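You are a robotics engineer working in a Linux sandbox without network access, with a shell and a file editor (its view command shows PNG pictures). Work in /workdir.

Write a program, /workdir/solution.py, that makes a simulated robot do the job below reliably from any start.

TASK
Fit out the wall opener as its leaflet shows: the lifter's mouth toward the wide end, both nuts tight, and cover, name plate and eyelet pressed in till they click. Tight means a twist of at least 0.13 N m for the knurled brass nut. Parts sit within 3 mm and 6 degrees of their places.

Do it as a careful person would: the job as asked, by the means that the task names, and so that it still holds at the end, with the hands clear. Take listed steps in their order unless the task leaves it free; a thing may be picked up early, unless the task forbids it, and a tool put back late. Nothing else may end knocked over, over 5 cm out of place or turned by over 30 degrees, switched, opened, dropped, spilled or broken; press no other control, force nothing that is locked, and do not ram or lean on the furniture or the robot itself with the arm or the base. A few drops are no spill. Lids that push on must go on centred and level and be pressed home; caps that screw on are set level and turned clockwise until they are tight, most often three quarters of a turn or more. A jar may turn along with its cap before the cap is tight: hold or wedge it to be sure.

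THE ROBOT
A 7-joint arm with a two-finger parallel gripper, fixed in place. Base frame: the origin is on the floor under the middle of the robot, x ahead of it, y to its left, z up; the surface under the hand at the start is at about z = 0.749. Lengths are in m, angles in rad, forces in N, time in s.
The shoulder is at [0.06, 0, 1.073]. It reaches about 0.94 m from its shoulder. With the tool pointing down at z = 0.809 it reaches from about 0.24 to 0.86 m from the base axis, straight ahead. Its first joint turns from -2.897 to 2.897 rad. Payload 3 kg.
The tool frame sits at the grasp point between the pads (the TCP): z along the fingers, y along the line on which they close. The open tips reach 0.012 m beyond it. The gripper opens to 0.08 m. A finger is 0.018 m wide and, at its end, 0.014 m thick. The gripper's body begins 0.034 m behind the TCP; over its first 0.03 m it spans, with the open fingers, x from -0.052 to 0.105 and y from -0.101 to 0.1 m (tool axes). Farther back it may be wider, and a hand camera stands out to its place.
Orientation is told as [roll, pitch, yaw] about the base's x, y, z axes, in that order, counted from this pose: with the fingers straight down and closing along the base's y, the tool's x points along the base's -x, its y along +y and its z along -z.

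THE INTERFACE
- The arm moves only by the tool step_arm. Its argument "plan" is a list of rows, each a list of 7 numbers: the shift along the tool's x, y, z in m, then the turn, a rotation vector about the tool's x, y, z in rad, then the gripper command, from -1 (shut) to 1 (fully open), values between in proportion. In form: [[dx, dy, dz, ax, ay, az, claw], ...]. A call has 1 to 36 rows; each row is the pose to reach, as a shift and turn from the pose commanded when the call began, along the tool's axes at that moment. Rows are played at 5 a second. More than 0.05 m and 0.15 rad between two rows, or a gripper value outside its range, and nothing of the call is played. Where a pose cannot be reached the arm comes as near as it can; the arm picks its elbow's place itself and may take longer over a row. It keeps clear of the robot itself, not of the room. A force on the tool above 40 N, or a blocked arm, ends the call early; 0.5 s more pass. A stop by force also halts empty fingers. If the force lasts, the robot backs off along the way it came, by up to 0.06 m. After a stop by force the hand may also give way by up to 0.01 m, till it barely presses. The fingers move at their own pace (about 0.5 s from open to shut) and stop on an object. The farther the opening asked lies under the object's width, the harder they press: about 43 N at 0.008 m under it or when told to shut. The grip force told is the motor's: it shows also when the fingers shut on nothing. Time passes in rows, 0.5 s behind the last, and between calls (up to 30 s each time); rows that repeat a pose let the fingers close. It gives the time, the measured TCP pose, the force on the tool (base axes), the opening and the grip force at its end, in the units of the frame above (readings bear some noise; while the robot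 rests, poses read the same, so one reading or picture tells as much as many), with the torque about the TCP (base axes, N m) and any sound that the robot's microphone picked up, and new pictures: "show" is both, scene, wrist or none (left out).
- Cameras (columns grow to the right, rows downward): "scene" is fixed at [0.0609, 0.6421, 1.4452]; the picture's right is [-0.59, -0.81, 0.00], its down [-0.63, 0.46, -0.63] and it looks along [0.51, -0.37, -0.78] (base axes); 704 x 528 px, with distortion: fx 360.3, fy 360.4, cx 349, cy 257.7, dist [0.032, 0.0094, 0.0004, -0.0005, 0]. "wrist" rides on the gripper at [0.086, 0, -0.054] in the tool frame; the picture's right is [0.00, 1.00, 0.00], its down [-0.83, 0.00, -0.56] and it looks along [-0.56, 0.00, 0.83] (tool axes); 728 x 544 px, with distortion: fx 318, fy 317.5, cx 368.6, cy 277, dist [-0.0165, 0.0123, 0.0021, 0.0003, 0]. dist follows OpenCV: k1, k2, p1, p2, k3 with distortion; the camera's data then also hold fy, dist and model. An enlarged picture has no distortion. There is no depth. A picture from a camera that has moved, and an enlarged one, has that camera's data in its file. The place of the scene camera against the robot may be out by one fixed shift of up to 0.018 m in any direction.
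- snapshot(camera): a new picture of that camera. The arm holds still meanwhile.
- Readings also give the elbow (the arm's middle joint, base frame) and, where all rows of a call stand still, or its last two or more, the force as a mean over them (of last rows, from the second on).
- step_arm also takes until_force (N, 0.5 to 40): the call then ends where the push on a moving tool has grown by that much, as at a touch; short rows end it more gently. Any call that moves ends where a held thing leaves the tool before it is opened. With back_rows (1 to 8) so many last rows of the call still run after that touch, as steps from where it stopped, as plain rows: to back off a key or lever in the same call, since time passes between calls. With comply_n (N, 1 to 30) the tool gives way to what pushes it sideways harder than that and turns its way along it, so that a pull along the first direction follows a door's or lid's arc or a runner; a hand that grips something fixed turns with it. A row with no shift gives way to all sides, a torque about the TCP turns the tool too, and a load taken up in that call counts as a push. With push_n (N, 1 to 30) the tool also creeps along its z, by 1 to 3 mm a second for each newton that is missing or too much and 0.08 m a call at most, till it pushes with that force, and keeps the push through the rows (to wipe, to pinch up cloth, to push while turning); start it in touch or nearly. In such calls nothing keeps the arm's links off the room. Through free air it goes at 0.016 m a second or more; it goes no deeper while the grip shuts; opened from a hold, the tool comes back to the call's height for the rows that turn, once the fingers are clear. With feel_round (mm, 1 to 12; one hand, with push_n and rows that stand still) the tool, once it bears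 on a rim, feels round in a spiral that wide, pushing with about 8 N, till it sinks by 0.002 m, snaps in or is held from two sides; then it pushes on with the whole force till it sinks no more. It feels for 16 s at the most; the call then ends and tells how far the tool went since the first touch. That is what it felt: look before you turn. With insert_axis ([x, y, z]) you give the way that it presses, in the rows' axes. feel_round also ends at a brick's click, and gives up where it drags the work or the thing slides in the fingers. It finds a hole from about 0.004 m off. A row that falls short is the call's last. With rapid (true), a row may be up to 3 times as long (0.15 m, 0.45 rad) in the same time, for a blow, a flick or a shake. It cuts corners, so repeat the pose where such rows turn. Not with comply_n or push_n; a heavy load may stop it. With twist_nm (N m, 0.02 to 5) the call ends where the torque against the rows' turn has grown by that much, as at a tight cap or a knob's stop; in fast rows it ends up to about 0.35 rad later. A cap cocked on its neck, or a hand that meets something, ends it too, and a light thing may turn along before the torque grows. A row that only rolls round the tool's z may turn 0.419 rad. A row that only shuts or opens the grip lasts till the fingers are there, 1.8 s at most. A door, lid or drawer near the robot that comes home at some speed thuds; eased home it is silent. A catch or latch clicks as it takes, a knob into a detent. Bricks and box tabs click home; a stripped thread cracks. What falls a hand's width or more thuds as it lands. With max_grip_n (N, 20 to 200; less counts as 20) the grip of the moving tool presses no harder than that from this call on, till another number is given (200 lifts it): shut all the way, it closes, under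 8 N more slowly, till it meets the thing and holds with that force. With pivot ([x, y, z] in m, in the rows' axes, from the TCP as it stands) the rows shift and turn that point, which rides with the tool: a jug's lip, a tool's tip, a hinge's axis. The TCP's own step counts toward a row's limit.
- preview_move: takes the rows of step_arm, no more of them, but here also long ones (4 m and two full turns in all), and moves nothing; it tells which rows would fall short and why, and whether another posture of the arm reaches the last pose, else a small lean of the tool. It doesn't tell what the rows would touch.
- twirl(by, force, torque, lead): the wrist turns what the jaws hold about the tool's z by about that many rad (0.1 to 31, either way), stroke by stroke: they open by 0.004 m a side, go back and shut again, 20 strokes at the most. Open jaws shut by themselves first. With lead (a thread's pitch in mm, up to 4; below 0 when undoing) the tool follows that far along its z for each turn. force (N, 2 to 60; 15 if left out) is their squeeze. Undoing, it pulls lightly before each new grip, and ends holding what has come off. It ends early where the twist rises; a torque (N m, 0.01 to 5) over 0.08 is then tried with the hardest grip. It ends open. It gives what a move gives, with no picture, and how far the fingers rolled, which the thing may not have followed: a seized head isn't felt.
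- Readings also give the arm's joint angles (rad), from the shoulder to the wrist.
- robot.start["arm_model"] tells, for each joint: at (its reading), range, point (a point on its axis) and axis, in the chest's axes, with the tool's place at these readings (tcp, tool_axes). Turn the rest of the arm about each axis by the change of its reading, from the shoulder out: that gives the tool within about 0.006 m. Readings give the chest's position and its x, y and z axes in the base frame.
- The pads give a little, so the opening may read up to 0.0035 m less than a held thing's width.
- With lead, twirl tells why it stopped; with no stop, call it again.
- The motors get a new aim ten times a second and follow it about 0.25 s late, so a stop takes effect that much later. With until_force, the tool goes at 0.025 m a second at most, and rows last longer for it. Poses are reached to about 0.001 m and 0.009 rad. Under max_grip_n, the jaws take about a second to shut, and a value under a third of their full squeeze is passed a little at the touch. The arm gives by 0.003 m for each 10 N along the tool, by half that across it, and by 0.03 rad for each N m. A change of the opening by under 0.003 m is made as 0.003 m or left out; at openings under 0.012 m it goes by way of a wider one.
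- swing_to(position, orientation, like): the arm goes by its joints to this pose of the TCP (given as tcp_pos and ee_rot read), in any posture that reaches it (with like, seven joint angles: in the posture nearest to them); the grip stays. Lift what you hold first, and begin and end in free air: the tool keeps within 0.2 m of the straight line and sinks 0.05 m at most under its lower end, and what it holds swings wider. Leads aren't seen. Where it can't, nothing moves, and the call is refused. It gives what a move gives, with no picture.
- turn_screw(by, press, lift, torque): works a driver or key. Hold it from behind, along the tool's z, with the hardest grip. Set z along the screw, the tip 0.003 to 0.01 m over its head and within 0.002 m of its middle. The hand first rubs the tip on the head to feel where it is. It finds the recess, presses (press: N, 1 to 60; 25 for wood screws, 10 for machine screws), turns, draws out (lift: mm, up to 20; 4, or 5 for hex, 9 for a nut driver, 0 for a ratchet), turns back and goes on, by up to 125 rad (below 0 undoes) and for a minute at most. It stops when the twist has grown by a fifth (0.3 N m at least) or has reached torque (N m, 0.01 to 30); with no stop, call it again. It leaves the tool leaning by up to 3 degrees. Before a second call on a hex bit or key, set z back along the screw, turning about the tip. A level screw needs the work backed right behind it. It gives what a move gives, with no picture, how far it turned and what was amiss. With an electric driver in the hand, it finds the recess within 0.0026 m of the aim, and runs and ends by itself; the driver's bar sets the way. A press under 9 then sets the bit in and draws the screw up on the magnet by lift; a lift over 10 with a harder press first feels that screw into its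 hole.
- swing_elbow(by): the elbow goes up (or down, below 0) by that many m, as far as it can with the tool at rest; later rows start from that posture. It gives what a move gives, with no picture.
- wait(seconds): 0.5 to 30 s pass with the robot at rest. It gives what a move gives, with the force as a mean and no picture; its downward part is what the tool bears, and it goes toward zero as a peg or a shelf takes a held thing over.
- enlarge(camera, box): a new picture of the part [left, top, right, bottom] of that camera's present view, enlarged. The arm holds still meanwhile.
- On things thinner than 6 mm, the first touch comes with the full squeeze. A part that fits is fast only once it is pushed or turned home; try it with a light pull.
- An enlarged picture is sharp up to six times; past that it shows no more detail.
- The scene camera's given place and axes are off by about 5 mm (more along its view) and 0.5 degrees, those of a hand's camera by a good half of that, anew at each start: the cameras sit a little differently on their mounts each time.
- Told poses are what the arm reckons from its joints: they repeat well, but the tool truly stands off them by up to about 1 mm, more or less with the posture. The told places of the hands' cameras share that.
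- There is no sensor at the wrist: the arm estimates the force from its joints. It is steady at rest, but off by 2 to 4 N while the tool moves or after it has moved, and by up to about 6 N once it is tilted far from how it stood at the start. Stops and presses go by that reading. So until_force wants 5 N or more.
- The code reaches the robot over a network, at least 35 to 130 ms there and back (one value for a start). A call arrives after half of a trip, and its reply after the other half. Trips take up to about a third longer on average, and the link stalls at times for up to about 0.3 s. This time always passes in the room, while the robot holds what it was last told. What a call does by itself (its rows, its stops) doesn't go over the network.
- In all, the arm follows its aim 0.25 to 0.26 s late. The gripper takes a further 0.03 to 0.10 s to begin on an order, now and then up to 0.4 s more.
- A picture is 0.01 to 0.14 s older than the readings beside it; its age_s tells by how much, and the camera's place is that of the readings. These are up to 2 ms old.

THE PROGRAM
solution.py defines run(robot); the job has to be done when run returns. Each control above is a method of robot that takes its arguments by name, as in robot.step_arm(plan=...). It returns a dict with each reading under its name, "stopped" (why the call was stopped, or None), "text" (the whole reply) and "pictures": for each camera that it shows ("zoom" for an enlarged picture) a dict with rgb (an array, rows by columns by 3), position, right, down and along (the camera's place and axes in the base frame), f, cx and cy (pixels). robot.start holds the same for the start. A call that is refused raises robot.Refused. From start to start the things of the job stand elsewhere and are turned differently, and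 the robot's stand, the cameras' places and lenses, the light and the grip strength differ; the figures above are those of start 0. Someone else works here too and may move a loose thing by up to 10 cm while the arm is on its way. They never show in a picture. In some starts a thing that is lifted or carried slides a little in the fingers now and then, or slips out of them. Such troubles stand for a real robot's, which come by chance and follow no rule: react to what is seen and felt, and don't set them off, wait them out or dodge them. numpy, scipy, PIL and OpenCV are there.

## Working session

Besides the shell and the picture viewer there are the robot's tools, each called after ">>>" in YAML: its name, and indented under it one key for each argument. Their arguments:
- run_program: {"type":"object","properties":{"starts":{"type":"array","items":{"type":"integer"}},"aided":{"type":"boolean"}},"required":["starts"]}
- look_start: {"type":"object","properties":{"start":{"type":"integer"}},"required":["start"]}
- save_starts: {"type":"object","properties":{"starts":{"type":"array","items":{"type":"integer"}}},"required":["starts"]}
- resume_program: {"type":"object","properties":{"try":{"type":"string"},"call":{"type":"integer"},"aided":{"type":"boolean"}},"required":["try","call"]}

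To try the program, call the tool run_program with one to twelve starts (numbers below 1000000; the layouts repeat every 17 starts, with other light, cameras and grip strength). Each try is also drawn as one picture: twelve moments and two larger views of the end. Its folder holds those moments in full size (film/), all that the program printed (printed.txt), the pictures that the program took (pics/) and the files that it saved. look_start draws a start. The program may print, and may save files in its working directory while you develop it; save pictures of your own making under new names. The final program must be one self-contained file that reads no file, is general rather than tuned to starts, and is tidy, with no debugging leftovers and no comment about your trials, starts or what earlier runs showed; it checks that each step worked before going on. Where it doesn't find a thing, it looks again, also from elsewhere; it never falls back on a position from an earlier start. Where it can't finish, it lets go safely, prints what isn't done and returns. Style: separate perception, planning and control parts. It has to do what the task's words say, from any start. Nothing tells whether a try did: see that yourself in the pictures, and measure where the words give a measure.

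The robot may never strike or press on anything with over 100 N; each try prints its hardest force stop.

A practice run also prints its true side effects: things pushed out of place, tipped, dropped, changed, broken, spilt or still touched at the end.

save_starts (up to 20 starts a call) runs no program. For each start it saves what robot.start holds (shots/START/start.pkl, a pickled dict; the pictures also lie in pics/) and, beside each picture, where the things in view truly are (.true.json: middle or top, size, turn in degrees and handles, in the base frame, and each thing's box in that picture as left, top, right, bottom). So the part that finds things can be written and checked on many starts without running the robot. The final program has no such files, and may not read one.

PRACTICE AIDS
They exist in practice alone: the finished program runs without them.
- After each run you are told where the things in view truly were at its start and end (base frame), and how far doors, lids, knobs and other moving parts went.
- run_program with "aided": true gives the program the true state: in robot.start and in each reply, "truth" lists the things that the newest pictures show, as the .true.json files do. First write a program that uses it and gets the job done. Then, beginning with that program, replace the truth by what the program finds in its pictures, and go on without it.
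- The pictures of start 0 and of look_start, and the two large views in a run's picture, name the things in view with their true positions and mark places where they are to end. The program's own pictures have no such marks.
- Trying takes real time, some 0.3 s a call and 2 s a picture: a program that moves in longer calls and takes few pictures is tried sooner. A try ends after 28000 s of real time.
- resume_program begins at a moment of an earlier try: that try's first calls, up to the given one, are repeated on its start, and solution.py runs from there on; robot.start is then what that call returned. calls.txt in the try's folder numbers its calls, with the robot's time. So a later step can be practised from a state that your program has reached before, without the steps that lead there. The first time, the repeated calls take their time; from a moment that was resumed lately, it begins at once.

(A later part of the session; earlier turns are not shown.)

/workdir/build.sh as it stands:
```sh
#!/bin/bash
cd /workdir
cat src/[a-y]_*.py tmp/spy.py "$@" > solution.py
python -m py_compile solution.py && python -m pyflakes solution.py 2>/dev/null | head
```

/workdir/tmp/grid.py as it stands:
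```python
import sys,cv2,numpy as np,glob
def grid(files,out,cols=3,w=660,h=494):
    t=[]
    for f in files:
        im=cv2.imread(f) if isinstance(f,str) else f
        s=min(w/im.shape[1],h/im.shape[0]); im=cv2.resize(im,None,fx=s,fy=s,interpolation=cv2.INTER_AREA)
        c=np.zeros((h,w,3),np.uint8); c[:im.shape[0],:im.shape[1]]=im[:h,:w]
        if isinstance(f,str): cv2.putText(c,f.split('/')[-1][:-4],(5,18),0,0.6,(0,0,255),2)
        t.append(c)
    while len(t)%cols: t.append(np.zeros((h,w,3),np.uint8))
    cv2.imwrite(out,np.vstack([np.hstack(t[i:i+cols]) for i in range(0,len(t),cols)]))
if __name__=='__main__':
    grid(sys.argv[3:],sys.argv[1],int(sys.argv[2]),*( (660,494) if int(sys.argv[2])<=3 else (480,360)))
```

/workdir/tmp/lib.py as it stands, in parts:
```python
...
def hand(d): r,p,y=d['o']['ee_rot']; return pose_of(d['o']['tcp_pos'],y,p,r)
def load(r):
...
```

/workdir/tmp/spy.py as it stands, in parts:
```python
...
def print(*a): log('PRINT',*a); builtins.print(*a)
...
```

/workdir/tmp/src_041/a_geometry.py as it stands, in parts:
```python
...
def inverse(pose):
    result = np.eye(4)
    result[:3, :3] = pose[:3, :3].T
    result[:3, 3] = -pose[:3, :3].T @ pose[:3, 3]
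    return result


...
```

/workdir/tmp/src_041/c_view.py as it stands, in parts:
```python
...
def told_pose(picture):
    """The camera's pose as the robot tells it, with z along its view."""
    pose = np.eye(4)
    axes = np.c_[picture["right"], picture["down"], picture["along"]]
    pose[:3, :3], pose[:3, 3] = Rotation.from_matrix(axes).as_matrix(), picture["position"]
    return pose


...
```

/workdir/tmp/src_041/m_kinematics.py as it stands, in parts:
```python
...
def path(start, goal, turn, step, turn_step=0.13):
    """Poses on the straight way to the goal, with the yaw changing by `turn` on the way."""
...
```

```bash
cd /workdir && cat src/b_models.py src/c_view.py src/d_scan.py
```

```text
# ======================================================================================
# Models of the kit and the hand (mm). A part's origin is the middle of its underside.
# The plaque's origin lies in its top face, with x toward the wide end.
# ======================================================================================

def inset(outline, width):
    edges = unit(np.roll(outline, -1, 0) - outline)
    after = np.c_[-edges[:, 1], edges[:, 0]]
    before = np.roll(after, 1, 0)
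    return outline + width * (after + before) / (1 + (after * before).sum(1))[:, None]


def chamfered(outline, height, chamfer, **options):
    ends = inset(outline, chamfer)
    return Solid(at_height(ends, 0), at_height(outline, chamfer), at_height(outline, height - chamfer),
                 at_height(ends, height), **options)


def across_y(profile, half_width):
    """Corners of an (x, z) profile drawn out to both sides along y."""
    profile = np.array(profile, float)
    return np.vstack([np.insert(profile, 1, y, axis=1) for y in (-half_width, half_width)])


SILHOUETTE_ONLY = np.pi

PLAQUE_OUTLINE = mirrored([
    (140.3, 0.5), (140, 13), (139, 27), (137.4, 36), (134.8, 46), (131.6, 53.2), (126.8, 58.9),
    (120.4, 63.7), (114, 66.6), (105, 69.3), (98, 70.7), (84, 72.2), (75, 72.3), (65, 71.6),
    (53.6, 70), (36.8, 66.4), (21.4, 61.8), (8.8, 57.4), (-17.8, 46.6), (-36.4, 38), (-42, 34.6),
    (-47.8, 29.2), (-55.4, 27.4), (-70, 26), (-84, 24.5), (-93, 23.8), (-101.2, 24.1),
    (-108.6, 28.2), (-115.2, 32.8), (-120.8, 35), (-129.4, 34.8), (-136, 29.4), (-138.8, 23.1),
    (-140, 14), (-140.3, 0.5)]) - [0.3, 0]
PLAQUE_HEIGHT = 28.8 * MM
JIG_OUTLINE, JIG_HEIGHT = mirrored([(161, 91), (-161, 91)]), 18 * MM
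POCKET_X, SLOT_X, HOLE_X, STUD_XS, STUD_TOP = 52, 108, -117.1, (0, -72), 14
SLOT_OUTLINE = mirrored([(13.4, 30.4), (-3.8, 30.4), (-13.4, 20.8)]) + [SLOT_X, 0]
PLAQUE = Shape([turned((3, 0), (3, STUD_TOP), x=x, crease=SILHOUETTE_ONLY) for x in STUD_XS],
               [rim(PLAQUE_OUTLINE, -0.5, -1, 4), rim(SLOT_OUTLINE, -0.7, 1),
                rim(circle(20.45, POCKET_X, 72), -0.7, 1), rim(circle(7.35, HOLE_X), -0.5, 1)])

SLAB = Shape([block((-140, 140), (-72, 72), (-20, -0.8))])

PLATE_OUTLINE = mirrored([(13, 30), (-3.7, 30), (-13, 20.7)])
LIFTER_CORNERS = np.vstack([circle(12.4, 36.1, 24), circle(12.4, -36.1, 24),
                            mirrored([(13.9, 21.2), (-13.9, 21.2)])])
LIFTER_OUTLINE = LIFTER_CORNERS[ConvexHull(LIFTER_CORNERS).vertices]
HOOD = [(13, 3), (13, 24), (2, 24), (-7, 19.4), (-13.2, 9.6), (-13.2, 3)]


@dataclass(eq=False)
class Kind:
    """A kind of part. Its colour is the mean and spread of `tints` against the bench;
    `shows_top` tells whether its shape lets top and underside be told apart."""
    name: str
    shape: Shape
    colour: tuple
    is_round: bool = True
    shows_top: bool = False

    def __post_init__(self):
        self.corners = np.vstack([solid.corners for solid in self.shape.solids])
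        self.radius = np.linalg.norm(self.corners[:, :2], axis=1).max()
        self.height = self.corners[:, 2].max()
        self.middle = np.array([0, 0, self.height / 2])
        self.waist = (self.shape.solids[-1].corners[:, 2].min() + self.height) / 2
        outline = ConvexHull(self.corners[:, :2])
        self.area, self.inner_radius = outline.volume, -outline.equations[:, 2].max()


BRASS = ((0, 0.33, -0.6), (0.9, 0.18, 0.28))
MAGNET = Kind("magnet", Shape([turned((11.5, 0), (12.5, 1.1), (12.5, 8.6), (11.4, 9.8))]),
              ((0.25, 0.15, 0.13), (0.7, 0.08, 0.12)))
COVER = Kind("cover", Shape([turned((19, 0), (19.95, 1), (19.95, 13.6), (19.45, 14.7), (18.8, 15.3),
                                    crease=SILHOUETTE_ONLY)]),
             ((-0.55, 0.37, 0.02), (0.35, 0.1, 0.08)))
PLATE = Kind("name plate", Shape([chamfered(PLATE_OUTLINE, 14, 0.7)]),
             ((-0.4, -0.17, -0.05), (0.3, 0.1, 0.09)), is_round=False)
EYELET = Kind("eyelet", Shape([turned((7, 0), (7, 8)), turned((12, 8), (12, 16))],
                              [rim(circle(4.4, 0, 24), 16, 1), rim(circle(4.4, 0, 24), 0, -1)]),
              BRASS, shows_top=True)
LIFTER = Kind("lifter",
              Shape([chamfered(LIFTER_OUTLINE, 5, 0.5, crease=SILHOUETTE_ONLY),
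                     Solid(across_y(HOOD, 20), crease=SILHOUETTE_ONLY)],
                    [rim(circle(3.6, x, 16), 5, 0) for x in (-36, 36)]),
              ((-0.85, 0.19, 0.11), (0.4, 0.08, 0.09)), is_round=False, shows_top=True)
NUT = Kind("nut", Shape([turned((9.35, 0), (10.35, 3.2), (10.35, 15.4), (8.1, 16.7), (3, 17))],
                       [rim(circle(3.3, 0, 24), 0, -1)]), BRASS, shows_top=True)
KINDS = (MAGNET, COVER, PLATE, EYELET, LIFTER, NUT)
NUT_PITCH = 1 * MM


@dataclass(frozen=True)
class Seat:
    """A part's place on the plaque: the height of its underside as it enters, and at home."""
    name: str
    kind: Kind
    x: float
    mouth: float
    home: float

    @property
    def clicks(self):
        return self.kind in (COVER, PLATE, EYELET)

    def pose(self, plaque, height):
        return plaque @ pose_of((self.x, 0, height))


LEAFLET = [Seat(name, kind, x * MM, mouth * MM, home * MM) for name, kind, x, mouth, home in (
    ("magnet", MAGNET, POCKET_X, -2, -15),
    ("cover", COVER, POCKET_X, 0, -5),
    ("name plate", PLATE, SLOT_X, 0, -5),
    ("eyelet", EYELET, HOLE_X, 0, -8),
    ("lifter", LIFTER, np.mean(STUD_XS), STUD_TOP, 0),
    ("first nut", NUT, STUD_XS[0], STUD_TOP, 5.7),
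    ("second nut", NUT, STUD_XS[1], STUD_TOP, 5.7))]

FULL_OPENING = 80 * MM


def finger_shape(gap):
    """The fingers at an opening, in the hand's frame."""
    solids = []
    for side in (-1, 1):
        inner = side * gap / MM / 2
        solids.append(block((-10, 10), (inner - side, inner + side * 15), (-12.5, 9)))
        solids.append(Solid(np.array([(x, inner + side * y, z) for x in (-12, 12)
                                      for y, z in ((7, 6), (15, 6), (7, 45), (30, 34), (30, 45))], float)))
    return Shape(solids)


# The edges of the fully open fingers that the hand camera sees, in the hand's frame.
FINGER_MARKS = Shape([], [
    line(np.array(corners) * [1, side, 1], -side * polarity, 0.7) for side in (-1, 1)
    for corners, polarity in (([(-9, 41, -9.2), (-9, 48.3, -9.2)], 1),
                              ([(-9, 49.15, -8), (-9, 49.15, 4.5)], 1),
                              ([(-9, 54, -8), (-9, 54, 4.5)], 0),
                              ([(-7, 48.5, 5.5), (7, 48.5, 5.5)], 1),
                              ([(9, 47.5, 5.5), (9, 41, 5.5)], 1))])

# ======================================================================================
# Perception: pictures and model fitting
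# ======================================================================================

def told_pose(picture):
    """The camera's pose as the robot tells it, with z along its view."""
    pose = np.eye(4)
    axes = np.c_[picture["right"], picture["down"], picture["along"]]
    pose[:3, :3], pose[:3, 3] = Rotation.from_matrix(axes).as_matrix(), picture["position"]
    return pose


class View:
    """A picture with its camera's pose, and the (shape, pose) pairs known to stand in the way."""

    def __init__(self, picture, pose, blockers=()):
        self.rgb = np.ascontiguousarray(picture["rgb"])
        self.focal = np.array([picture["f"], picture.get("fy", picture["f"])])
        self.centre = np.array([picture["cx"], picture["cy"]])
        self.distortion = picture.get("dist")
        self.pose = pose
        self.blockers = list(blockers)
        self.smooth = cv2.GaussianBlur(self.rgb.astype(np.float32), (0, 0), 0.8)
        self.field = functools.lru_cache(2)(functools.partial(edge_field, self.rgb))

    def pixels(self, local):
        """Pixels of points given in the camera's frame."""
        xy = local[..., :2] / np.maximum(local[..., 2:], 1e-3)
        if self.distortion is not None:
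            k1, k2, p1, p2, k3 = self.distortion
            x, y = np.clip(xy[..., 0], -2.5, 2.5), np.clip(xy[..., 1], -2.5, 2.5)
            r = x * x + y * y
            gain = 1 + r * (k1 + r * (k2 + r * k3))
            xy = np.stack([x * gain + 2 * p1 * x * y + p2 * (r + 2 * x * x),
                           y * gain + 2 * p2 * x * y + p1 * (r + 2 * y * y)], -1)
        return self.centre + self.focal * xy

    def project(self, points):
        return self.pixels(apply(inverse(self.pose), points))

    def inside(self, pixels, border=2):
        size = np.array(self.rgb.shape[1::-1])
        return ((pixels >= border) & (pixels < size - 1 - border)).all(-1)

    def blocked(self, points):
        eye = self.pose[:3, 3]
        hidden = np.zeros(len(points), bool)
        for shape, pose in self.blockers:
            back = inverse(pose)
            hidden |= shape.hides(apply(back, points), apply(back, eye), 0.6 * MM)
        return hidden

    def edges(self, shape, local):
        """The visible edge rows of a shape whose pose in the camera's frame is `local`,
        with their pixels, their normals in the picture and the size of a pixel there."""
        rows = shape.edges(inverse(local)[:3, 3])
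        points = apply(local, rows[:, :3])
        pixels = self.pixels(points)
        ahead = self.pixels(apply(local, rows[:, :3] + 0.1 * MM * rows[:, 3:6])) - pixels
        keep = self.inside(pixels) & ~self.blocked(apply(self.pose, points))
        keep &= np.linalg.norm(ahead, axis=1) > 0.025 * MM * self.focal[0] / points[:, 2]
        normals = unit(np.c_[-ahead[:, 1], ahead[:, 0]])
        return rows[keep], pixels[keep], normals[keep], points[keep, 2] / self.focal[0]


def sample(image, pixels):
    grid = np.asarray(pixels, np.float32)
    return cv2.remap(image, grid[..., 0], grid[..., 1], cv2.INTER_LINEAR,
                     borderMode=cv2.BORDER_REPLICATE)


def edge_field(image, sigma, knee=0.035):
    """Per pixel, the doubled direction of the colour edge there, with a length from 0 to 1."""
    levels = cv2.GaussianBlur(np.log(image.astype(np.float32) + 20), (0, 0), sigma)
    gx = cv2.Sobel(levels, cv2.CV_32F, 1, 0, scale=sigma / 8)
    gy = cv2.Sobel(levels, cv2.CV_32F, 0, 1, scale=sigma / 8)
    xx, yy, xy = (gx * gx).mean(2), (gy * gy).mean(2), (gx * gy).mean(2)
    return np.dstack([xx - yy, 2 * xy]) / (xx + yy + knee ** 2)[..., None]


def doubled(normals):
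    return np.c_[normals[:, 0] ** 2 - normals[:, 1] ** 2, 2 * normals[:, 0] * normals[:, 1]]


def find_edges(view, pixels, normals, polarity, reach):
    """The offset in pixels of the best edge along each normal, and whether there is one."""
    offsets = np.arange(-reach - 1, reach + 2)
    lines = pixels[:, None] + normals[:, None] * offsets[:, None]
    across = np.c_[normals[:, 1], -normals[:, 0]][:, None]
    profile = np.mean([sample(view.smooth, lines + k * across) for k in range(-2, 3)], 0)
    slope = (profile[:, 2:] - profile[:, :-2]) / 2
    strength = np.linalg.norm(slope, axis=2) * (polarity[:, None] * slope.sum(2) >= 0)
    peak = (strength[:, 1:-1] >= strength[:, :-2]) & (strength[:, 1:-1] > strength[:, 2:])
    merit = strength[:, 1:-1] * peak * np.exp(-(offsets[2:-2] / reach) ** 2)
    best = merit.argmax(1) + 1
    before, top, after = (strength[np.arange(len(best)), best + k] for k in (-1, 0, 1))
    fraction = np.clip(0.5 * (before - after) / np.minimum(before - 2 * top + after, -1e-6), -1, 1)
    return best - reach + fraction, (merit.max(1) > 0) & (top > 1.5 + 0.01 * profile.mean((1, 2)))


def fit_edges(views, shape, local_pose, spread, reaches):
    """Fit parameters so that the shape's edges lie on those of the pictures.

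    local_pose(parameters, view) is the shape's pose in that camera's frame; the parameters
    are expected within `spread` of zero. Returns them and the share of edges that agree."""
    spread = np.asarray(spread, float)
    free = np.diag(spread)[spread > 0]
    scaled, support = np.zeros(len(free)), 0.0
    for reach in reaches:
        matches, expected = [], 0
        for view in views:
            rows, pixels, normals, size = view.edges(shape, local_pose(scaled @ free, view))
            if len(rows):
                span = max(2, round(reach / np.median(size)))
                offset, found = find_edges(view, pixels, normals, rows[:, 6], span)
                target = (pixels * normals).sum(1) + offset
                matches.append((view, rows[found, :3], normals[found], target[found], size[found]))
                expected += len(rows)
        if sum(len(match[1]) for match in matches) < 8:
            return scaled @ free, 0.0

        def misses(values):
            return np.concatenate([
                ((view.pixels(apply(local_pose(values @ free, view), points)) * normals).sum(1)
                 - target) * size for view, points, normals, target, size in matches])

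        noise = np.hypot(0.08 * MM, 0.25 * np.concatenate([match[4] for match in matches]))
        miss = misses(scaled)
        slopes = np.array([(misses(scaled + 0.01 * step) - miss) / 0.01
                           for step in np.eye(len(free))]).T
        change = np.zeros(len(free))
        for width in np.array([1, 0.6, 0.4, 0.3, 0.25, 0.25]) * reach:
            weight = 0.25 / noise ** 2 / (1 + ((miss + slopes @ change) / width) ** 2) ** 2
            weighted = slopes.T * weight
            change = -np.linalg.solve(weighted @ slopes + np.eye(len(free)),
                                      weighted @ miss + scaled)
        scaled = scaled + change
        support = (np.abs(miss + slopes @ change) < 2.5 * noise).sum() / expected
    return scaled @ free, support


FINE_REACHES = np.array([1.2, 0.8, 0.5, 0.4, 0.35]) * MM


def fit_pose(views, shape, pose, spread, reaches=FINE_REACHES):
    """Refine a pose; `spread` tells how freely it may shift and turn along its own axes."""
    twist, support = fit_edges(
        views, shape, lambda twist, view: inverse(view.pose) @ pose @ twist_pose(twist), spread, reaches)
    return pose @ twist_pose(twist), support


def search_pose(view, shape, poses, shifts, grain):
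    """Of all the poses, each moved by all the shifts, the one whose edges match best."""
    back = inverse(view.pose)
    depth = apply(back, poses[0][:3, 3])[2]
    field = view.field(round(max(0.8, 0.5 * grain * view.focal[0] / depth), 1))
    moves = np.float32(shifts @ back[:3, :3].T)
    best = (-1.0, poses[0])
    for pose in poses:
        rows, pixels, normals, _ = view.edges(shape, back @ pose)
        if len(rows) < 8:
            continue
        some = slice(None, None, max(1, len(rows) // 120))
        points = np.float32(apply(back @ pose, rows[some, :3]))
        depths = points[:, 2] + moves[:, 2:]
        maps = [np.float32(pixels[some, k] - view.focal[k] * points[:, k] / points[:, 2])
                + np.float32(view.focal[k]) * (points[:, k] + moves[:, k, None]) / depths for k in (0, 1)]
        found = cv2.remap(field, *maps, cv2.INTER_LINEAR, borderMode=cv2.BORDER_CONSTANT)
        scores = found.reshape(len(moves), -1) @ np.float32(doubled(normals[some]).ravel()) / len(points)
        if scores.max() > best[0]:
            best = (scores.max(), shifted(pose, shifts[scores.argmax()]))
    return best[1], best[0]


def shift_grid(axes, spans, grain):
    """All shifts along the given axes, up to their spans, in steps of the grain."""
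    steps = [np.arange(-round(span / grain), round(span / grain) + 1) * grain for span in spans]
    return np.array(list(itertools.product(*steps))) @ np.array(axes, float)


def top_view(view, plane, extent, grain):
    """The picture laid out on a plane: rows run along the plane's y, columns along its x."""
    xs, ys = np.arange(extent[0], extent[1], grain), np.arange(extent[2], extent[3], grain)
    points = apply(plane, np.dstack([*np.meshgrid(xs, ys), np.zeros((len(ys), len(xs)))]))
    pixels = view.project(points)
    return sample(view.rgb, pixels), view.inside(pixels), points


def scan(view, outline, plane, extent, grain, yaws):
    """How well a level outline, given as edge rows, matches at best on a plane, and at which pose."""
    image, seen, points = top_view(view, plane, extent, grain)
    field = edge_field(image, 1.0) * cv2.erode(seen.astype(np.uint8), np.ones((5, 5)))[..., None]
    half = int(np.linalg.norm(outline[:, :2], axis=1).max() / grain) + 2
    matches = []
    for yaw in yaws:
        turn = pose_of(yaw=yaw)[:2, :2]
        cells = np.round(outline[:, :2] @ turn.T / grain).astype(int) + half
        kernel = np.zeros((2 * half + 1, 2 * half + 1, 2), np.float32)
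        np.add.at(kernel, (cells[:, 1], cells[:, 0]), -doubled(outline[:, 3:5] @ turn.T) / len(outline))
        score = sum(cv2.filter2D(field[..., k], -1, kernel[..., k], borderType=cv2.BORDER_CONSTANT)
                    for k in (0, 1))
        matches.append((score.max(), pose_of(points.reshape(-1, 3)[score.argmax()], yaw_of(plane) + yaw)))
    return max(matches, key=lambda match: match[0])
```

```bash
cd /workdir && python - <<'E'
import cv2, numpy as np
d='runs/042_start122/pics/'
names=['001_scene','004_zoom','007_zoom','009_zoom','012_wrist','019_wrist','025_wrist','034_zoom','039_zoom','048_zoom','067_zoom','098_zoom']
ims=[cv2.resize(cv2.imread(d+n+'.png'),(485,362)) for n in names]
for im,n in zip(ims,names): cv2.putText(im,n,(5,20),0,0.6,(0,0,255),2)
cv2.imwrite('tmp/o.png',np.vstack([np.hstack(ims[i:i+4]) for i in (0,4,8)]))
E
cat tmp/lib.py; cat tmp/spy.py
```

```text
import sys,glob,pickle,json,os; sys.path.insert(0,'/workdir/tmp')
for _f in sorted(glob.glob('/workdir/src/[a-y]_*.py')): exec(compile(open(_f).read(),_f,'exec'))
from grid import grid
def keep(*a,**k): pass
def log(*a): pass
def draw(v,shape,pose,col=(0,0,255),im=None):
    im=v.rgb[...,::-1].copy() if im is None else im
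    rows,px,n,s=v.edges(shape,inverse(v.pose)@pose)
    for p in px: cv2.circle(im,tuple(np.round(p*16).astype(int)),20,col,-1,cv2.LINE_AA,4)
    return im
np.set_printoptions(suppress=True,linewidth=170)
def hand(d): r,p,y=d['o']['ee_rot']; return pose_of(d['o']['tcp_pos'],y,p,r)
def load(r):
    r=r if r.startswith('runs') else glob.glob(f'/workdir/runs/{r}')[0]
    if os.path.exists(r+'/data.pkl'): Z=pickle.load(open(r+'/data.pkl','rb'))
    else:
        Z=dict(data=[]); f=open(r+'/stream.pkl','rb')
        while True:
            try: x=pickle.load(f)
            except Exception: break
            if x[0]=='start': Z['start']=x[1]
            elif x[0]=='pic': Z['data'].append(x[1])
            else: Z['data'][-1].setdefault('kept',{})[x[1]]=x[2]
    for d in Z['data']: d['pic']['rgb']=cv2.imdecode(d['pic']['rgb'],1)
    return Z['data'],Z['start']
NAMES={'pot magnet':'magnet','walnut magnet cover':'cover','green name plate':'name plate','brass hanging eyelet':'eyelet','hooded iron lifter':'lifter','knurled brass nut':'nut'}
def mount_of(D,s):
    d=[d for d in D if d['pic']['f']>400 and d['cam']=='wrist'][0]
    m=inverse(hand(dict(o=s)))@told_pose(s['pictures']['wrist']); v=View(d['pic'],m)
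    F,sc=search_pose(v,FINGER_MARKS,[np.eye(4)],shift_grid(np.eye(3),[7*MM]*3,0.7*MM),0.7*MM)
    F,su=fit_pose([v],FINGER_MARKS,F,[2*MM]*3+[AIM_ERROR]*3)
    return inverse(F)@m,su
def wview(d,m): H=hand(d); return View(d['pic'],H@m,[(finger_shape(d['o']['finger_gap']),H)])
def truth_plaque(D):
    t=[t for d in D for t in d['truth'] or [] if t['name']=='opener plaque'][0]; return pose_of((*t['centre'][:2],0.7688),t['yaw']*DEG)
def rebuild(r):
    D,s=load(r); m,su=mount_of(D,s)
    V=[wview(d,m) for d in D if d['pic']['f']<400 and d['cam']=='wrist'][:9]; shots=[V[0:3],V[3:6],V[6:9]]
    b=Bench(); sc=s['pictures']['scene']; b.guess_plaque([View(sc,told_pose(sc))]); c=b.measure_plaque(V,inverse(m)[:3,3]); m=m@c
    for v in V: v.pose=v.pose@c
    sg=[x for vs in (shots[1],shots[0],shots[2]) for x in b.note_parts(vs[0])]
    b.note_standing(shots,sg)
    return D,s,m,b,Kinematics(s)
def show_terrain(T,out):
    h=(np.clip((T.heights-T.table)/0.08,0,1)*255).astype(np.uint8)
    im=cv2.applyColorMap(cv2.resize(h[300:2100,300:2100],None,fx=.5,fy=.5,interpolation=cv2.INTER_NEAREST),cv2.COLORMAP_TURBO)[::-1]
    if out: cv2.imwrite(out,im)
    return im
def small(r):
    Z=pickle.load(open(f'/workdir/tmp/small/{r}/data.pkl','rb'))
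    for d in Z['data']: d['pic']['rgb']=cv2.imdecode(d['pic']['rgb'],1)
    return Z['data'],Z['start']
SMALL=sorted(os.listdir('/workdir/tmp/small'))


import pickle, builtins, time as _time
_LOG=open('log.txt','w')
def log(*a): builtins.print(*a,file=_LOG,flush=True)
_DATA=open('stream.pkl','wb')
def _put(x): pickle.dump(x,_DATA); _DATA.flush()
def keep(tag,**k): _put(('kept',tag,k))
def print(*a): log('PRINT',*a); builtins.print(*a)
_KNOWN={'stopped','text','clock','tcp_pos','ee_rot','contact_force','mean force','ft_torque','finger_gap','grip_force','joint angles','elbow','chest position','chest axes','pictures','truth',"joints allow a turn about the tool's z of"}
class Spy:
    def __init__(s,robot):
        s._r=robot; s.start=robot.start; s.Refused=robot.Refused; s.n=0; s.last={k:v for k,v in robot.start.items() if k!='pictures'}; s.data=[]; s.truth=robot.start.get('truth')
    def __getattr__(s,name):
        f=getattr(s._r,name)
        def call(**k):
            try: o=f(**k)
            except s._r.Refused as e: log('   REFUSED',name,e); raise
            s.n+=1
            if o.get('truth'): s.truth=o['truth']
            if name in('snapshot','enlarge'):
                p=dict(list(o['pictures'].values())[0]); p['rgb']=cv2.imencode('.png',p['rgb'])[1]
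                _put(('pic',dict(n=s.n,cam=k['camera'],pic=p,o=s.last,truth=o.get('truth')))); s.data.append(0); log('   #%d'%s.n,name,k.get('camera'),k.get('box',''),'pic',len(s.data)-1)
            elif 'tcp_pos' in o:
                s.last={k:v for k,v in o.items() if k!='pictures'}
                log('   #%d'%s.n,name[:5],len(k.get('plan',[])),{a:b for a,b in k.items() if a not in('plan','position','orientation','like')} or '',o['clock'],o['tcp_pos'],np.round(np.array(o['ee_rot'])/DEG,1),'F',np.round(o.get('mean force',o['contact_force']),1),'Tz',o['ft_torque'][2],o['finger_gap'],o['grip_force'],np.round(o['joint angles'],1) if name!='step_arm' or len(k['plan'])>7 else '',(o['stopped'] or '')[:90],{a:str(b)[:60] for a,b in o.items() if a not in _KNOWN and not a.startswith('stopped')} or '')
            return o
        return call
_run=run
def run(robot):
    global SPY
    SPY=Spy(robot); t=_time.process_time(); _put(('start',robot.start)); import resource
    try: _run(SPY)
    finally: log('cpu',round(_time.process_time()-t),'MB',resource.getrusage(0).ru_maxrss>>10)
```

View /workdir/tmp/o.png

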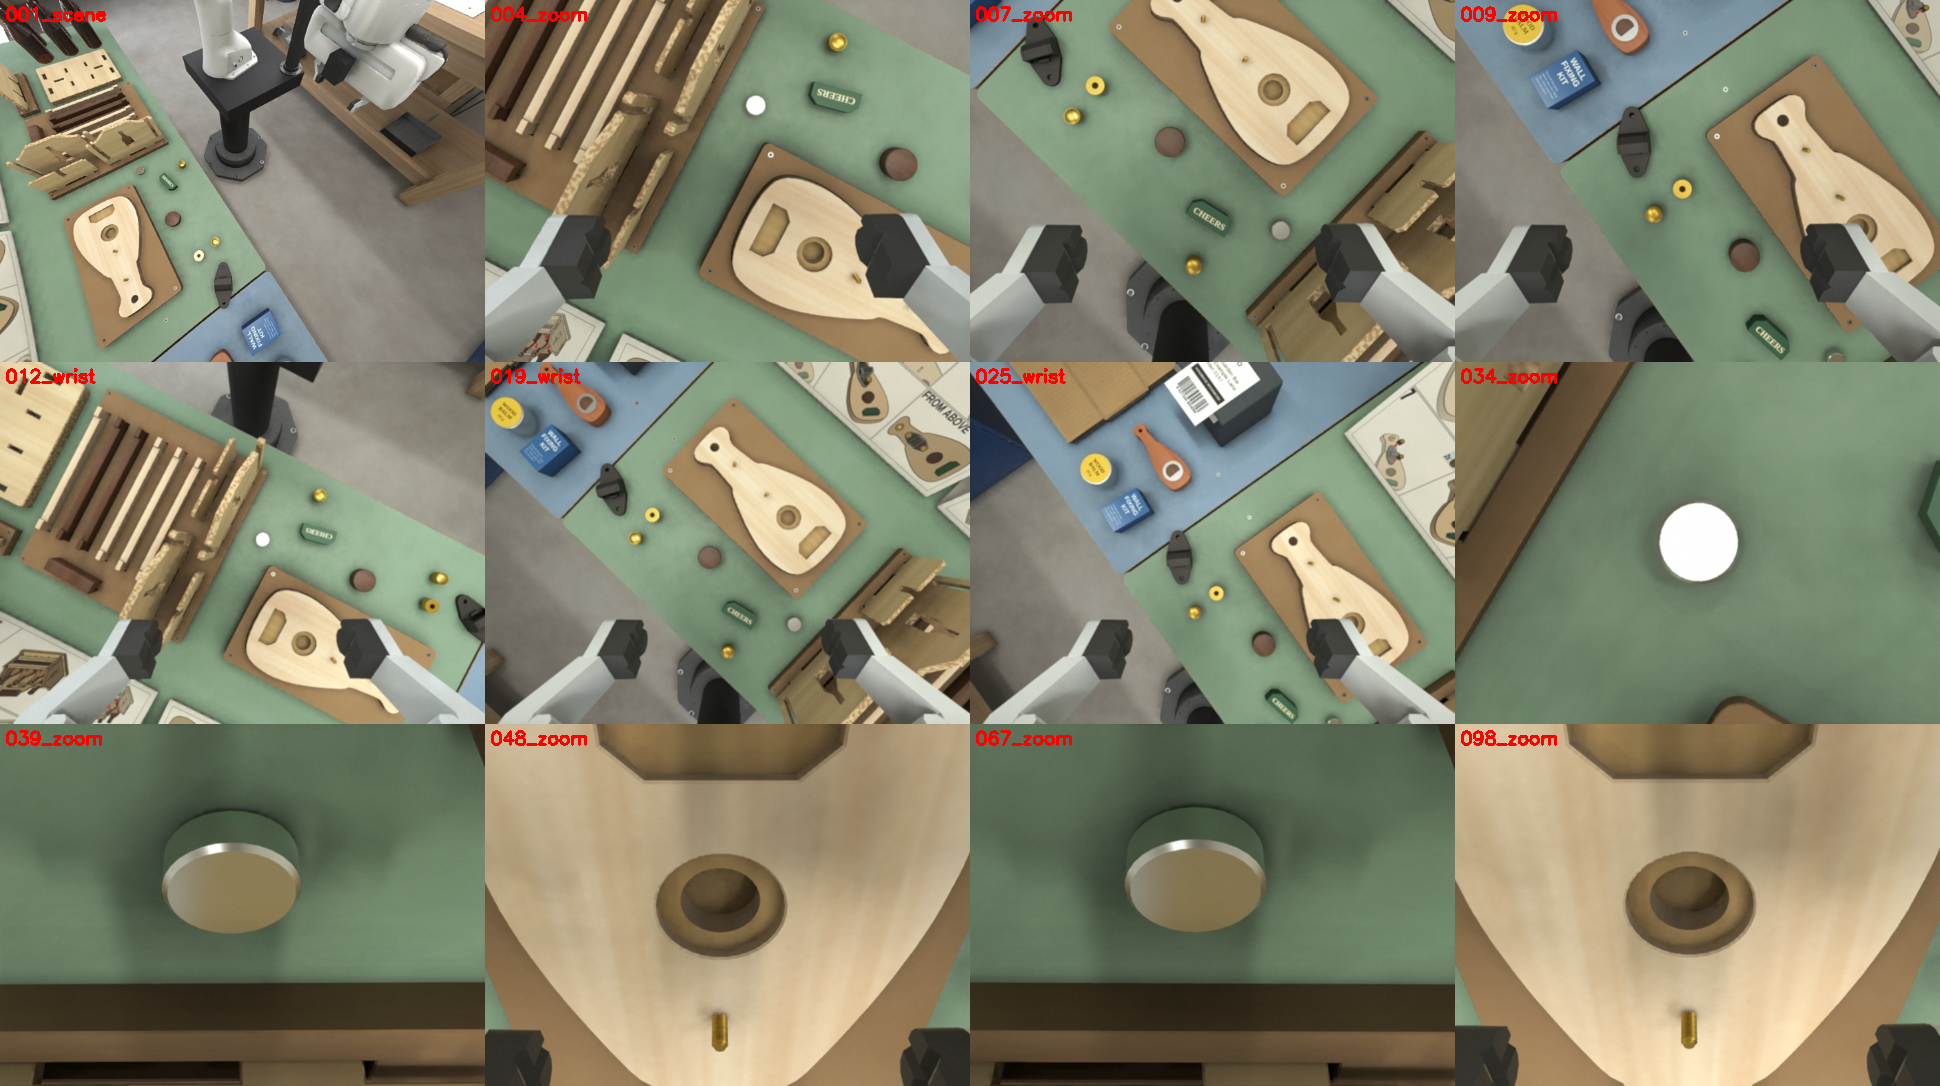

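```bash
cd /workdir && cat runs/042_start122/pics/004_zoom.json; echo; cat runs/042_start122/pics/000_wrist.json; echo; cat runs/042_start122/pics/012_wrist.json; echo; cat src/f_parts.py
```

```text
{"position": [0.5302, 0.2468, 1.1208], "right": [-0.4646, 0.8855, 0.001], "down": [0.8855, 0.4646, 0.0044], "along": [0.0034, 0.0029, -1.0], "f": 445.8, "cx": 364.3, "cy": 167.7, "age_s": 0.047}
{"position": [-0.0185, 0.4942, 1.0482], "right": [0.0018, 1.0, 0.0011], "down": [0.8274, -0.0021, 0.5616], "along": [0.5616, -0.0001, -0.8274], "f": 318.0, "cx": 368.6, "cy": 277.0, "fy": 317.5, "dist": [-0.0165, 0.0123, 0.0021, 0.0003, 0], "model": "radial", "age_s": 0.031}
{"position": [0.5309, 0.2533, 1.1266], "right": [-0.4618, 0.887, -0.0005], "down": [0.887, 0.4618, 0.006], "along": [0.0055, 0.0022, -1.0], "f": 318.0, "cx": 368.6, "cy": 277.0, "fy": 317.5, "dist": [-0.0165, 0.0123, 0.0021, 0.0003, 0], "model": "radial", "age_s": 0.02}


# ======================================================================================
# Perception: finding the parts
# ======================================================================================

LIKELY = 0.36


@dataclass(eq=False)
class Sighting:
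    """A part as it was seen, and how well its edges and its colour matched, each from 0 to 1."""
    kind: Kind
    pose: np.ndarray
    edges: float = 1.0
    colour: float = 1.0
    tumbled: bool = False

    @property
    def middle(self):
        return apply(self.pose, self.kind.middle)

    @property
    def score(self):
        return self.edges * self.colour

    @property
    def close_score(self):
        """The score from close by, where edges are sharp and bright metal mirrors what is near."""
        return self.edges * (1 + self.colour) / 2


def tints(rgb, bench):
    """Lightness, redness and blueness against the bench's colour, all as log ratios."""
    ratio = np.log(rgb.astype(np.float32) + 8) - np.log(bench + 8).astype(np.float32)
    return ratio - ratio[..., 1:2] * np.float32([1, 0, 1])


def likeness(kind, rgb, bench):
    """How much each colour is that of a kind of part, from 0 to 1."""
    mean, spread = np.float32(kind.colour)[:, [1, 0, 2]]
    return 1 / (1 + (((tints(rgb, bench) - mean) / spread) ** 2).sum(-1) ** 2 / 9)


def bench_colour(view, plaque):
    """The colour of the bench top, from a band around the jig."""
    band = np.vstack([rim(JIG_OUTLINE + np.sign(JIG_OUTLINE) * width, -PLAQUE_HEIGHT / MM, 0, 5)[:, :3]
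                      for width in (12, 20, 28)])
    points = apply(plaque, band)
    pixels = view.project(points)
    seen = view.inside(pixels) & ~view.blocked(points)
    return np.median(sample(view.smooth, pixels[seen][None])[0], 0) if seen.sum() > 40 else None


def ground_height(plaque, point):
    """The height of what a part at this point stands on: the plaque, its jig or the bench."""
    x, y, _ = apply(inverse(plaque), point) / MM
    for outline, height in ((PLAQUE_OUTLINE, PLAQUE_HEIGHT), (JIG_OUTLINE, JIG_HEIGHT)):
        if cv2.pointPolygonTest(np.float32(outline), (x, y), False) > 0:
            return plaque[2, 3] - PLAQUE_HEIGHT + height
    return plaque[2, 3] - PLAQUE_HEIGHT


def colour_spots(kind, image, bench, grain, count):
    """Cells of a top view at the middle of patches with the colour and the size of a part."""
    inner = kind.radius / grain + 0.5
    outer = inner + 6 * MM / grain
    steps = np.arange(-int(outer), int(outer) + 1)
    radii = np.hypot(*np.meshgrid(steps, steps))
    disc, ring = radii <= inner, (radii > inner + 2) & (radii <= outer)
    kernel = (disc - ring * disc.sum() / ring.sum()) * grain ** 2 / kind.area
    response = cv2.filter2D(likeness(kind, image, bench), -1, np.float32(kernel))
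    spots = []
    while len(spots) < count and response.max() > 0.2:
        row, column = np.unravel_index(response.argmax(), response.shape)
        spots.append((row, column))
        cv2.circle(response, (int(column), int(row)), int(inner), 0.0, -1)
    return spots


def colour_match(view, kind, pose, bench):
    """How well what is in sight of a part's outline is filled with its colour, from 0 to 1."""
    corners = apply(pose, kind.corners)
    corners = corners[~view.blocked(corners)]
    if len(corners) < 3:
        return 0.0
    outline = cv2.convexHull(np.int32(view.project(corners).round()))
    mask = cv2.fillConvexPoly(np.zeros(view.rgb.shape[:2], np.uint8), outline, 1) > 0
    return min(1.0, likeness(kind, view.smooth[mask], bench).mean() / 0.55) if mask.any() else 0.0


def match_part(view, kind, place, span, grain, bench):
    """The best pose of a part that stands within the span of a place."""
    yaws = [0.0] if kind.is_round else np.linspace(0, 2 * np.pi, 72, endpoint=False)
    poses = [pose_of(place, yaw) for yaw in yaws]
    shifts = shift_grid(np.eye(3)[:2], [span] * 2, grain)
    pose, agreement = search_pose(view, kind.shape, poses, shifts, grain)
    spread = [3 * MM, 3 * MM, 0, 0, 0, 0 if kind.is_round else 0.1]
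    reaches = np.r_[2 * grain, grain, FINE_REACHES]
    fits = [fit_pose([view], kind.shape, pose @ pose_of(yaw=yaw), spread, reaches)
            for yaw in ([0.0] if kind.is_round else [0.0, np.pi])]
    pose, support = max(fits, key=lambda fit: fit[1])
    return Sighting(kind, pose, np.sqrt(max(agreement, 0) * support), colour_match(view, kind, pose, bench))


def overlap(a, b):
    return flat_distance(a.pose, b.pose) < 0.75 * (a.kind.inner_radius + b.kind.inner_radius)


def in_full_view(view, sighting):
    corners = apply(sighting.pose, sighting.kind.corners)
    return view.inside(view.project(corners), 30).all() and not view.blocked(corners).any()


def colour_places(view, plaque, kind, bench, grain=1.5 * MM):
    """Points on the ground around the plaque where something of a part's colour and size stands."""
    plane = raised(plaque, 10 * MM - PLAQUE_HEIGHT)
    image, seen, points = top_view(view, plane, (-0.38, 0.3, -0.4, 0.16), grain)
    image[~seen] = bench
    eye, places = view.pose[:3, 3], []
    for cell in colour_spots(kind, image, bench, grain, 5):
        spot = points[cell]
        if not view.blocked(spot[None])[0]:
            ground = ground_height(plaque, spot)
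            place = spot + (eye - spot) * (ground + 0.6 * kind.height - spot[2]) / (eye[2] - spot[2])
            places.append(np.r_[place[:2], ground_height(plaque, place)])
    return places


def find_parts(view, plaque, kinds, bench):
    """Sightings of these kinds of parts standing around the plaque, the best first."""
    sightings = [match_part(view, kind, place, 0.4 * kind.radius, 1.5 * MM, bench)
                 for kind in kinds for place in colour_places(view, plaque, kind, bench)]
    kept = []
    for sighting in sorted(sightings, key=lambda sighting: -sighting.score):
        if sighting.score > LIKELY and not any(overlap(sighting, other) for other in kept):
            kept.append(sighting)
    return kept


@functools.cache
def attitudes(kind):
    """The ways in which a part may come to lie, as poses that have its middle at the origin."""
    if kind.is_round:
        turns = [pose_of(yaw=yaw, pitch=tilt) for tilt in np.linspace(0, np.pi, 15)
                 for yaw in np.linspace(0, 2 * np.pi, 1 + int(28 * np.sin(tilt)), endpoint=False)]
    else:
        hull = ConvexHull(kind.corners)
        sides = np.diff(kind.corners[hull.simplices], axis=1)
        faces = hull.equations[np.linalg.norm(np.cross(sides[:, 0], sides[:, 1]), axis=1) > 1.5e-4, :3]
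        tilted = [pose_of(yaw=yaw * DEG, pitch=tilt * DEG)[:3, 2]
                  for tilt in (14, 28, 42) for yaw in range(0, 360, 45)]
        turns = [pose_of(yaw=yaw * DEG, pitch=-np.arcsin(x), roll=np.arctan2(y, z))
                 for x, y, z in [*np.unique(-faces.round(1), axis=0), *tilted] for yaw in range(0, 360, 8)]
    return [turn @ pose_of(-kind.middle) for turn in turns if kind.shows_top or turn[2, 2] > -0.1]


def find_tumbled(views, kind, middle, bench):
    """The best pose of a part that lies in any way near a point, by views from several sides."""
    grain, span = max(1.2 * MM, kind.radius / 20), 10 * MM + 0.2 * kind.radius
    trials = [(shifted(attitude, middle), [], []) for attitude in attitudes(kind)]
    for view in views:
        shifts = shift_grid(view.pose[:3, :2].T, [span] * 2, grain)
        for pose, agreements, middles in trials:
            found, agreement = search_pose(view, kind.shape, [pose], shifts, grain)
            agreements.append(max(agreement, 0))
            middles.append(apply(found, kind.middle))
        trials = sorted(trials, key=lambda trial: -sum(trial[1]))[:max(12, len(trials) // 3)]

    def fit(pose, agreements, middles):
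        """Refine a trial; each view may be off by a little, as the camera's aim is not exact."""
        eyes = np.array([view.pose[:3, 3] for view in views])
        pose = shifted(pose, meeting_point(eyes, np.array(middles)) - middle)

        def local(values, view):
            aside = values[6:].reshape(-1, 2)[views.index(view)]
            return shifted(inverse(view.pose) @ pose @ twist_pose(values), (*aside, 0))

        spread = [3 * MM] * 3 + [0.15, 0.15, 0 if kind.is_round else 0.15] + [2 * MM] * (2 * len(views))
        reaches = np.r_[3 * MM, 2 * MM, 1.5 * MM, FINE_REACHES]
        values, support = fit_edges(views, kind.shape, local, spread, reaches)
        count = sum(len(view.edges(kind.shape, local(values, view))[0]) for view in views)
        return (support - 0.4) * count, pose @ twist_pose(values), np.sqrt(np.mean(agreements) * support)

    fits = [fit(*trial) for trial in trials[:12]]
    for merit, pose, edges in fits: log('   trial', kind.name, round(merit), round(edges, 2), apply(pose, kind.middle).round(4), pose[:3, 2].round(2), round(yaw_of(pose) / DEG))  #DEV
    _, pose, edges = max(fits, key=lambda result: result[0])
    colour = np.mean([colour_match(view, kind, pose, bench) for view in views])
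    return Sighting(kind, pose, edges, colour, tumbled=True)


def find_seated(view, seat, plaque, bench):
    """The best pose of a part that is somewhere between the mouth of its seat and home."""
    kind, grain = seat.kind, 0.7 * MM
    view.blockers.append((SLAB, raised(plaque, min(0, seat.home + kind.height - 1.3 * MM))))
    poses = [seat.pose(plaque, height) for height in np.arange(seat.home, seat.mouth + 2 * MM, grain)]
    pose, agreement = search_pose(view, kind.shape, poses, np.zeros((1, 3)), grain)
    spread = [0.4 * MM, 0.4 * MM, 2 * MM, 0.03, 0.03, 0 if kind.is_round else 0.01]
    pose, support = fit_pose([view], kind.shape, pose, spread, np.r_[2 * MM, 1.6 * MM, FINE_REACHES])
    log('seated', (twist_of(inverse(seat.pose(plaque, seat.home)) @ pose) * 1e3).round(1), round(agreement, 2), round(support, 2), round(colour_match(view, kind, pose, bench), 2))  #DEV
    return Sighting(kind, pose, np.sqrt(max(agreement, 0) * support), colour_match(view, kind, pose, bench))


def find_held(view, kind, hand, expected):
    """The pose of a part between the fingers, where it may have slid from the expected pose,
    and the share of its edges that agree."""
    level = pose_of(hand[:3, 3], yaw_of(hand))

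    def fit(pose, spread, reaches):
        def moved(twist):
            return level @ twist_pose(twist) @ inverse(level) @ pose

        twist, support = fit_edges([view], kind.shape, lambda twist, view: inverse(view.pose) @ moved(twist),
                                   spread, reaches)
        return moved(twist), support

    spin = 0 if kind.is_round else 0.01
    firm = fit(expected, [2 * MM, 1 * MM, 0.2 * MM, 0, 0, spin], np.r_[3 * MM, 2 * MM, FINE_REACHES])
    tilted = [level @ pose_of(pitch=pitch * DEG) @ inverse(level) @ expected for pitch in range(-24, 25, 6)]
    shifts = shift_grid(level[:3, [0, 2]].T, [9 * MM] * 2, 0.7 * MM)
    guess, _ = search_pose(view, kind.shape, tilted, shifts, 0.7 * MM)
    slid = fit(guess, [2 * MM, 1 * MM, 2 * MM, 0, 0.1, spin], np.r_[1.5 * MM, FINE_REACHES])
    for name, (pose, support) in (('firm', firm), ('slid', slid)):  #DEV
        log('held', name, (twist_of(inverse(level) @ pose @ inverse(expected) @ level) * 1e3).round(1), round(support, 2))  #DEV
    keep('held', kind=kind.name, expected=expected, firm=firm, slid=slid)  #DEV
    return slid if slid[1] > firm[1] + 0.08 else firm
```

```bash
cd /workdir && cat > tmp/plain.py <<'E'
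exec(open('/workdir/tmp/lib.py').read())
def pics_of(r):
    r=glob.glob(f'/workdir/runs/{r}')[0]; out=[]
    for f in sorted(glob.glob(r+'/pics/*.json'),key=lambda f:int(os.path.basename(f).split('_')[0])):
        if f.endswith('true.json'): continue
        p=json.load(open(f)); p['name']=os.path.basename(f)[:-5]; p['file']=f[:-5]+'.png'; out.append(p)
    return out
def rgb(p):
    if 'rgb' not in p: p['rgb']=cv2.imread(p['file'])[...,::-1].copy()
    return p
TOLD=np.eye(4); TOLD[:3,3]=[0.086,0,-0.054]
E
cat > tmp/t70.py <<'E'
exec(open('/workdir/tmp/plain.py').read())
D,s=load(sorted(glob.glob('runs/*/stream.pkl'))[-1].rsplit('/',1)[0])
print(inverse(hand(dict(o=s)))@told_pose(s['pictures']['wrist']))
D,s=load(sorted(glob.glob('runs/*/stream.pkl'))[-12].rsplit('/',1)[0])
print(inverse(hand(dict(o=s)))@told_pose(s['pictures']['wrist']))
E
python tmp/t70.py; cat src/p_arm.py
```

```text
# ======================================================================================
# Control
# ======================================================================================

class Setback(Exception):
    """A step did not work as planned, and may be tried again."""


class Arm:
    """Moves the hand through poses in the base frame and keeps its latest reading."""

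    MOST_ROWS = 36

    def __init__(self, robot):
        self.robot = robot
        self.kinematics = Kinematics(robot.start)
        self.clicked = False
        self.note(robot.start)
        self.aim, self.opening = self.pose, self.gap

    def note(self, reading):
        roll, pitch, yaw = reading["ee_rot"]
        self.pose = pose_of(reading["tcp_pos"], yaw, pitch, roll)
        self.last_joint = reading["joint angles"][6]
        self.gap, self.squeeze = reading["finger_gap"], reading["grip_force"]
        self.clicked |= any(sound in str(reading.get("heard")) for sound in ("snap", "click"))
        self.stopped = reading.get("stopped") or ""

    def play(self, poses, openings=None, **options):
        """Go through the poses; tells whether the last one was reached without a stop."""
        openings = openings or [self.opening] * len(poses)
        rows = list(zip(poses, np.clip(2 * np.array(openings) / FULL_OPENING - 1, -1, 1).tolist()))
        self.opening = openings[-1]
        for first in range(0, len(rows), self.MOST_ROWS):
            batch = rows[first:first + self.MOST_ROWS]
            origin = inverse(self.aim @ TOOL_IN_HAND)
            plan = [[*twist_of(origin @ pose @ TOOL_IN_HAND).tolist(), claw] for pose, claw in batch]
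            try:
                reading = self.robot.step_arm(plan=plan, **options)
            except self.robot.Refused as refusal:
                raise Setback(f"a move was refused: {refusal}") from refusal
            self.note(reading)
            if any("out of reach" in key for key in reading) and distance(self.pose, batch[-1][0]) > 4 * MM:
                self.stopped = self.stopped or "out of reach"
            self.aim = self.pose if self.stopped else batch[-1][0]
            if self.stopped:
                return False
        return True

    def turn_to(self, goal):
        return self.kinematics.turn(self.pose, self.last_joint, goal)

    def move(self, goal, step=0.03):
        """Go straight to a pose through free air, making up for half of the arm's present miss."""
        self.aim = self.aim @ twist_pose(twist_of(inverse(self.aim) @ self.pose) / 2)
        return self.play(path(self.aim, goal, self.turn_to(goal), step) + [goal])

    def rise(self, height, step=0.02, **options):
        """Go straight up, or down if the height is below zero."""
        start, goal = self.aim, raised(self.aim, height)
        reached = self.play(path(start, goal, 0.0, step) + [goal], **options)
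        if not reached:
            self.aim = raised(start, self.pose[2, 3] - start[2, 3])
        return reached

    def push(self, depth, force):
        """Go down by the depth at most; tells whether something pushed back with this force."""
        return not self.rise(-depth, (2 if force < 20 else 1) * MM, until_force=force)

    def bear_down(self, poses, force, **options):
        """Go through the poses, rising or sinking so as to push straight down with this force."""
        down = -(self.aim @ TOOL_IN_HAND)[2, :3]
        self.play(poses, push_n=force, insert_axis=down.tolist(), **options)
        self.aim = self.pose

    def feel_round(self, force):
        """Bear down and feel round for a hole; tells whether one was felt."""
        self.bear_down([self.aim] * 3, force, feel_round=3)
        return "sank" in self.stopped

    def turn_about(self, axis, angle, **options):
        """Turn clockwise about a nut's axis and sink with its thread; returns how far it turned."""
        start = self.aim
        angles = np.linspace(0, angle, int(angle / 0.14) + 2)[1:]
        self.play([raised(turned_about(axis, -turn, start), -NUT_PITCH * turn / (2 * np.pi))
                   for turn in angles], **options)
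        return wrap(yaw_of(start) - yaw_of(self.aim))

    def regrip(self, goal, axis, squeeze):
        """Open, turn back about a nut's axis to the goal and shut again with this squeeze."""
        angle = wrap(yaw_of(goal) - yaw_of(self.aim))
        back = [turned_about(axis, -turn, goal) for turn in np.linspace(angle, 0, int(abs(angle) / 0.14) + 2)]
        return self.play([self.aim] + back + [goal] * 2, [STROKE_OPENING] * (len(back) + 1) + [0.0] * 2,
                         max_grip_n=squeeze)

    def relax(self):
        """Stop bearing down on what is under the hand."""
        if self.pose[2, 3] - self.aim[2, 3] > 1 * MM:
            self.rise(self.pose[2, 3] - self.aim[2, 3])

    def set_opening(self, opening):
        self.play([self.aim] * 2, [opening] * 2, max_grip_n=200)

    def swing(self, goal):
        """Go by the joints to a pose in free air, ending with the elbow up."""
        posture = self.kinematics.posture(goal, swivel=True)
        if posture is None:
            return False
        try:
            self.note(self.robot.swing_to(
                position=goal[:3, 3].tolist(), like=posture.tolist(),
                orientation=Rotation.from_matrix(goal[:3, :3]).as_euler("xyz").tolist()))
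        except self.robot.Refused:
            return False
        self.aim = self.pose if self.stopped else goal
        return not self.stoppedTraceback (most recent call last):
  File "/workdir/tmp/t70.py", line 3, in <module>
    print(inverse(hand(dict(o=s)))@told_pose(s['pictures']['wrist']))
                                             ~~~~~~~~~~~~~^^^^^^^^^
KeyError: 'wrist'
```

```bash
cd /workdir && cat > tmp/t70.py <<'E'
exec(open('/workdir/tmp/plain.py').read())
for f in sorted(glob.glob('runs/*/stream.pkl'))[-30::6]:
    s=pickle.load(open(f,'rb'))[1]
    if 'wrist' in s['pictures']: print(f); print((inverse(hand(dict(o=s)))@told_pose(s['pictures']['wrist'])).round(4))
E
python tmp/t70.py; ls runs | tail -60; ls shots | head -50
```

```text
runs/027_start72/stream.pkl
[[ 0.0001  0.827   0.5622 -0.0861]
 [ 1.      0.0012 -0.002  -0.0006]
 [-0.0023  0.5622 -0.827   0.0543]
 [ 0.      0.      0.      1.    ]]
runs/028_start27/stream.pkl
[[-0.002   0.8269  0.5623 -0.0872]
 [ 1.      0.0009  0.0022 -0.0003]
 [ 0.0013  0.5623 -0.8269  0.054 ]
 [ 0.      0.      0.      1.    ]]
runs/029_start21/stream.pkl
[[ 0.0019  0.8276  0.5613 -0.0854]
 [ 1.     -0.0012 -0.0016  0.0007]
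 [-0.0007  0.5613 -0.8276  0.0542]
 [ 0.      0.      0.      1.    ]]
runs/030_start38/stream.pkl
[[ 0.0004  0.8265  0.563  -0.0866]
 [ 1.      0.0003 -0.0013  0.0007]
 [-0.0012  0.563  -0.8265  0.0538]
 [ 0.      0.      0.      1.    ]]
runs/038_start59/stream.pkl
[[ 0.0001  0.8271  0.5621 -0.0856]
 [ 1.     -0.0003  0.0003  0.0005]
 [ 0.0005  0.5621 -0.8271  0.0542]
 [ 0.      0.      0.      1.    ]]
027_start72
027_start80
027_start83
027_start84
028_start12
028_start26
028_start27
028_start29
028_start30
028_start35
029_start12
029_start20
029_start21
029_start22
029_start30
029_start35
030_start12
030_start25
030_start38
030_start42
030_start7
030_start8
031_start102
031_start103
031_start105
031_start106
031_start109
031_start110
031_start114
031_start117
032_start110
033_start110
034_start110
035_start110
036_start110
037_start110
038_start25
038_start42
038_start59
038_start76
038_start8
038_start93
039_start25
040_start38
041_start121
041_start124
041_start125
041_start128
041_start129
041_start130
041_start132
041_start133
042_start119
042_start120
042_start122
042_start123
042_start126
042_start127
042_start131
042_start134
0
1
10
11
12
13
14
15
16
2
3
4
5
6
7
8
9
```

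```bash
cd /workdir && ./build.sh tmp/short1.py && tail -5 solution.py
```

```text
    SPY=Spy(robot); t=_time.process_time(); _put(('start',robot.start)); import resource
    try: _run(SPY)
    finally: log('cpu',round(_time.process_time()-t),'MB',resource.getrusage(0).ru_maxrss>>10)

LEAFLET[:]=LEAFLET[:1]
```

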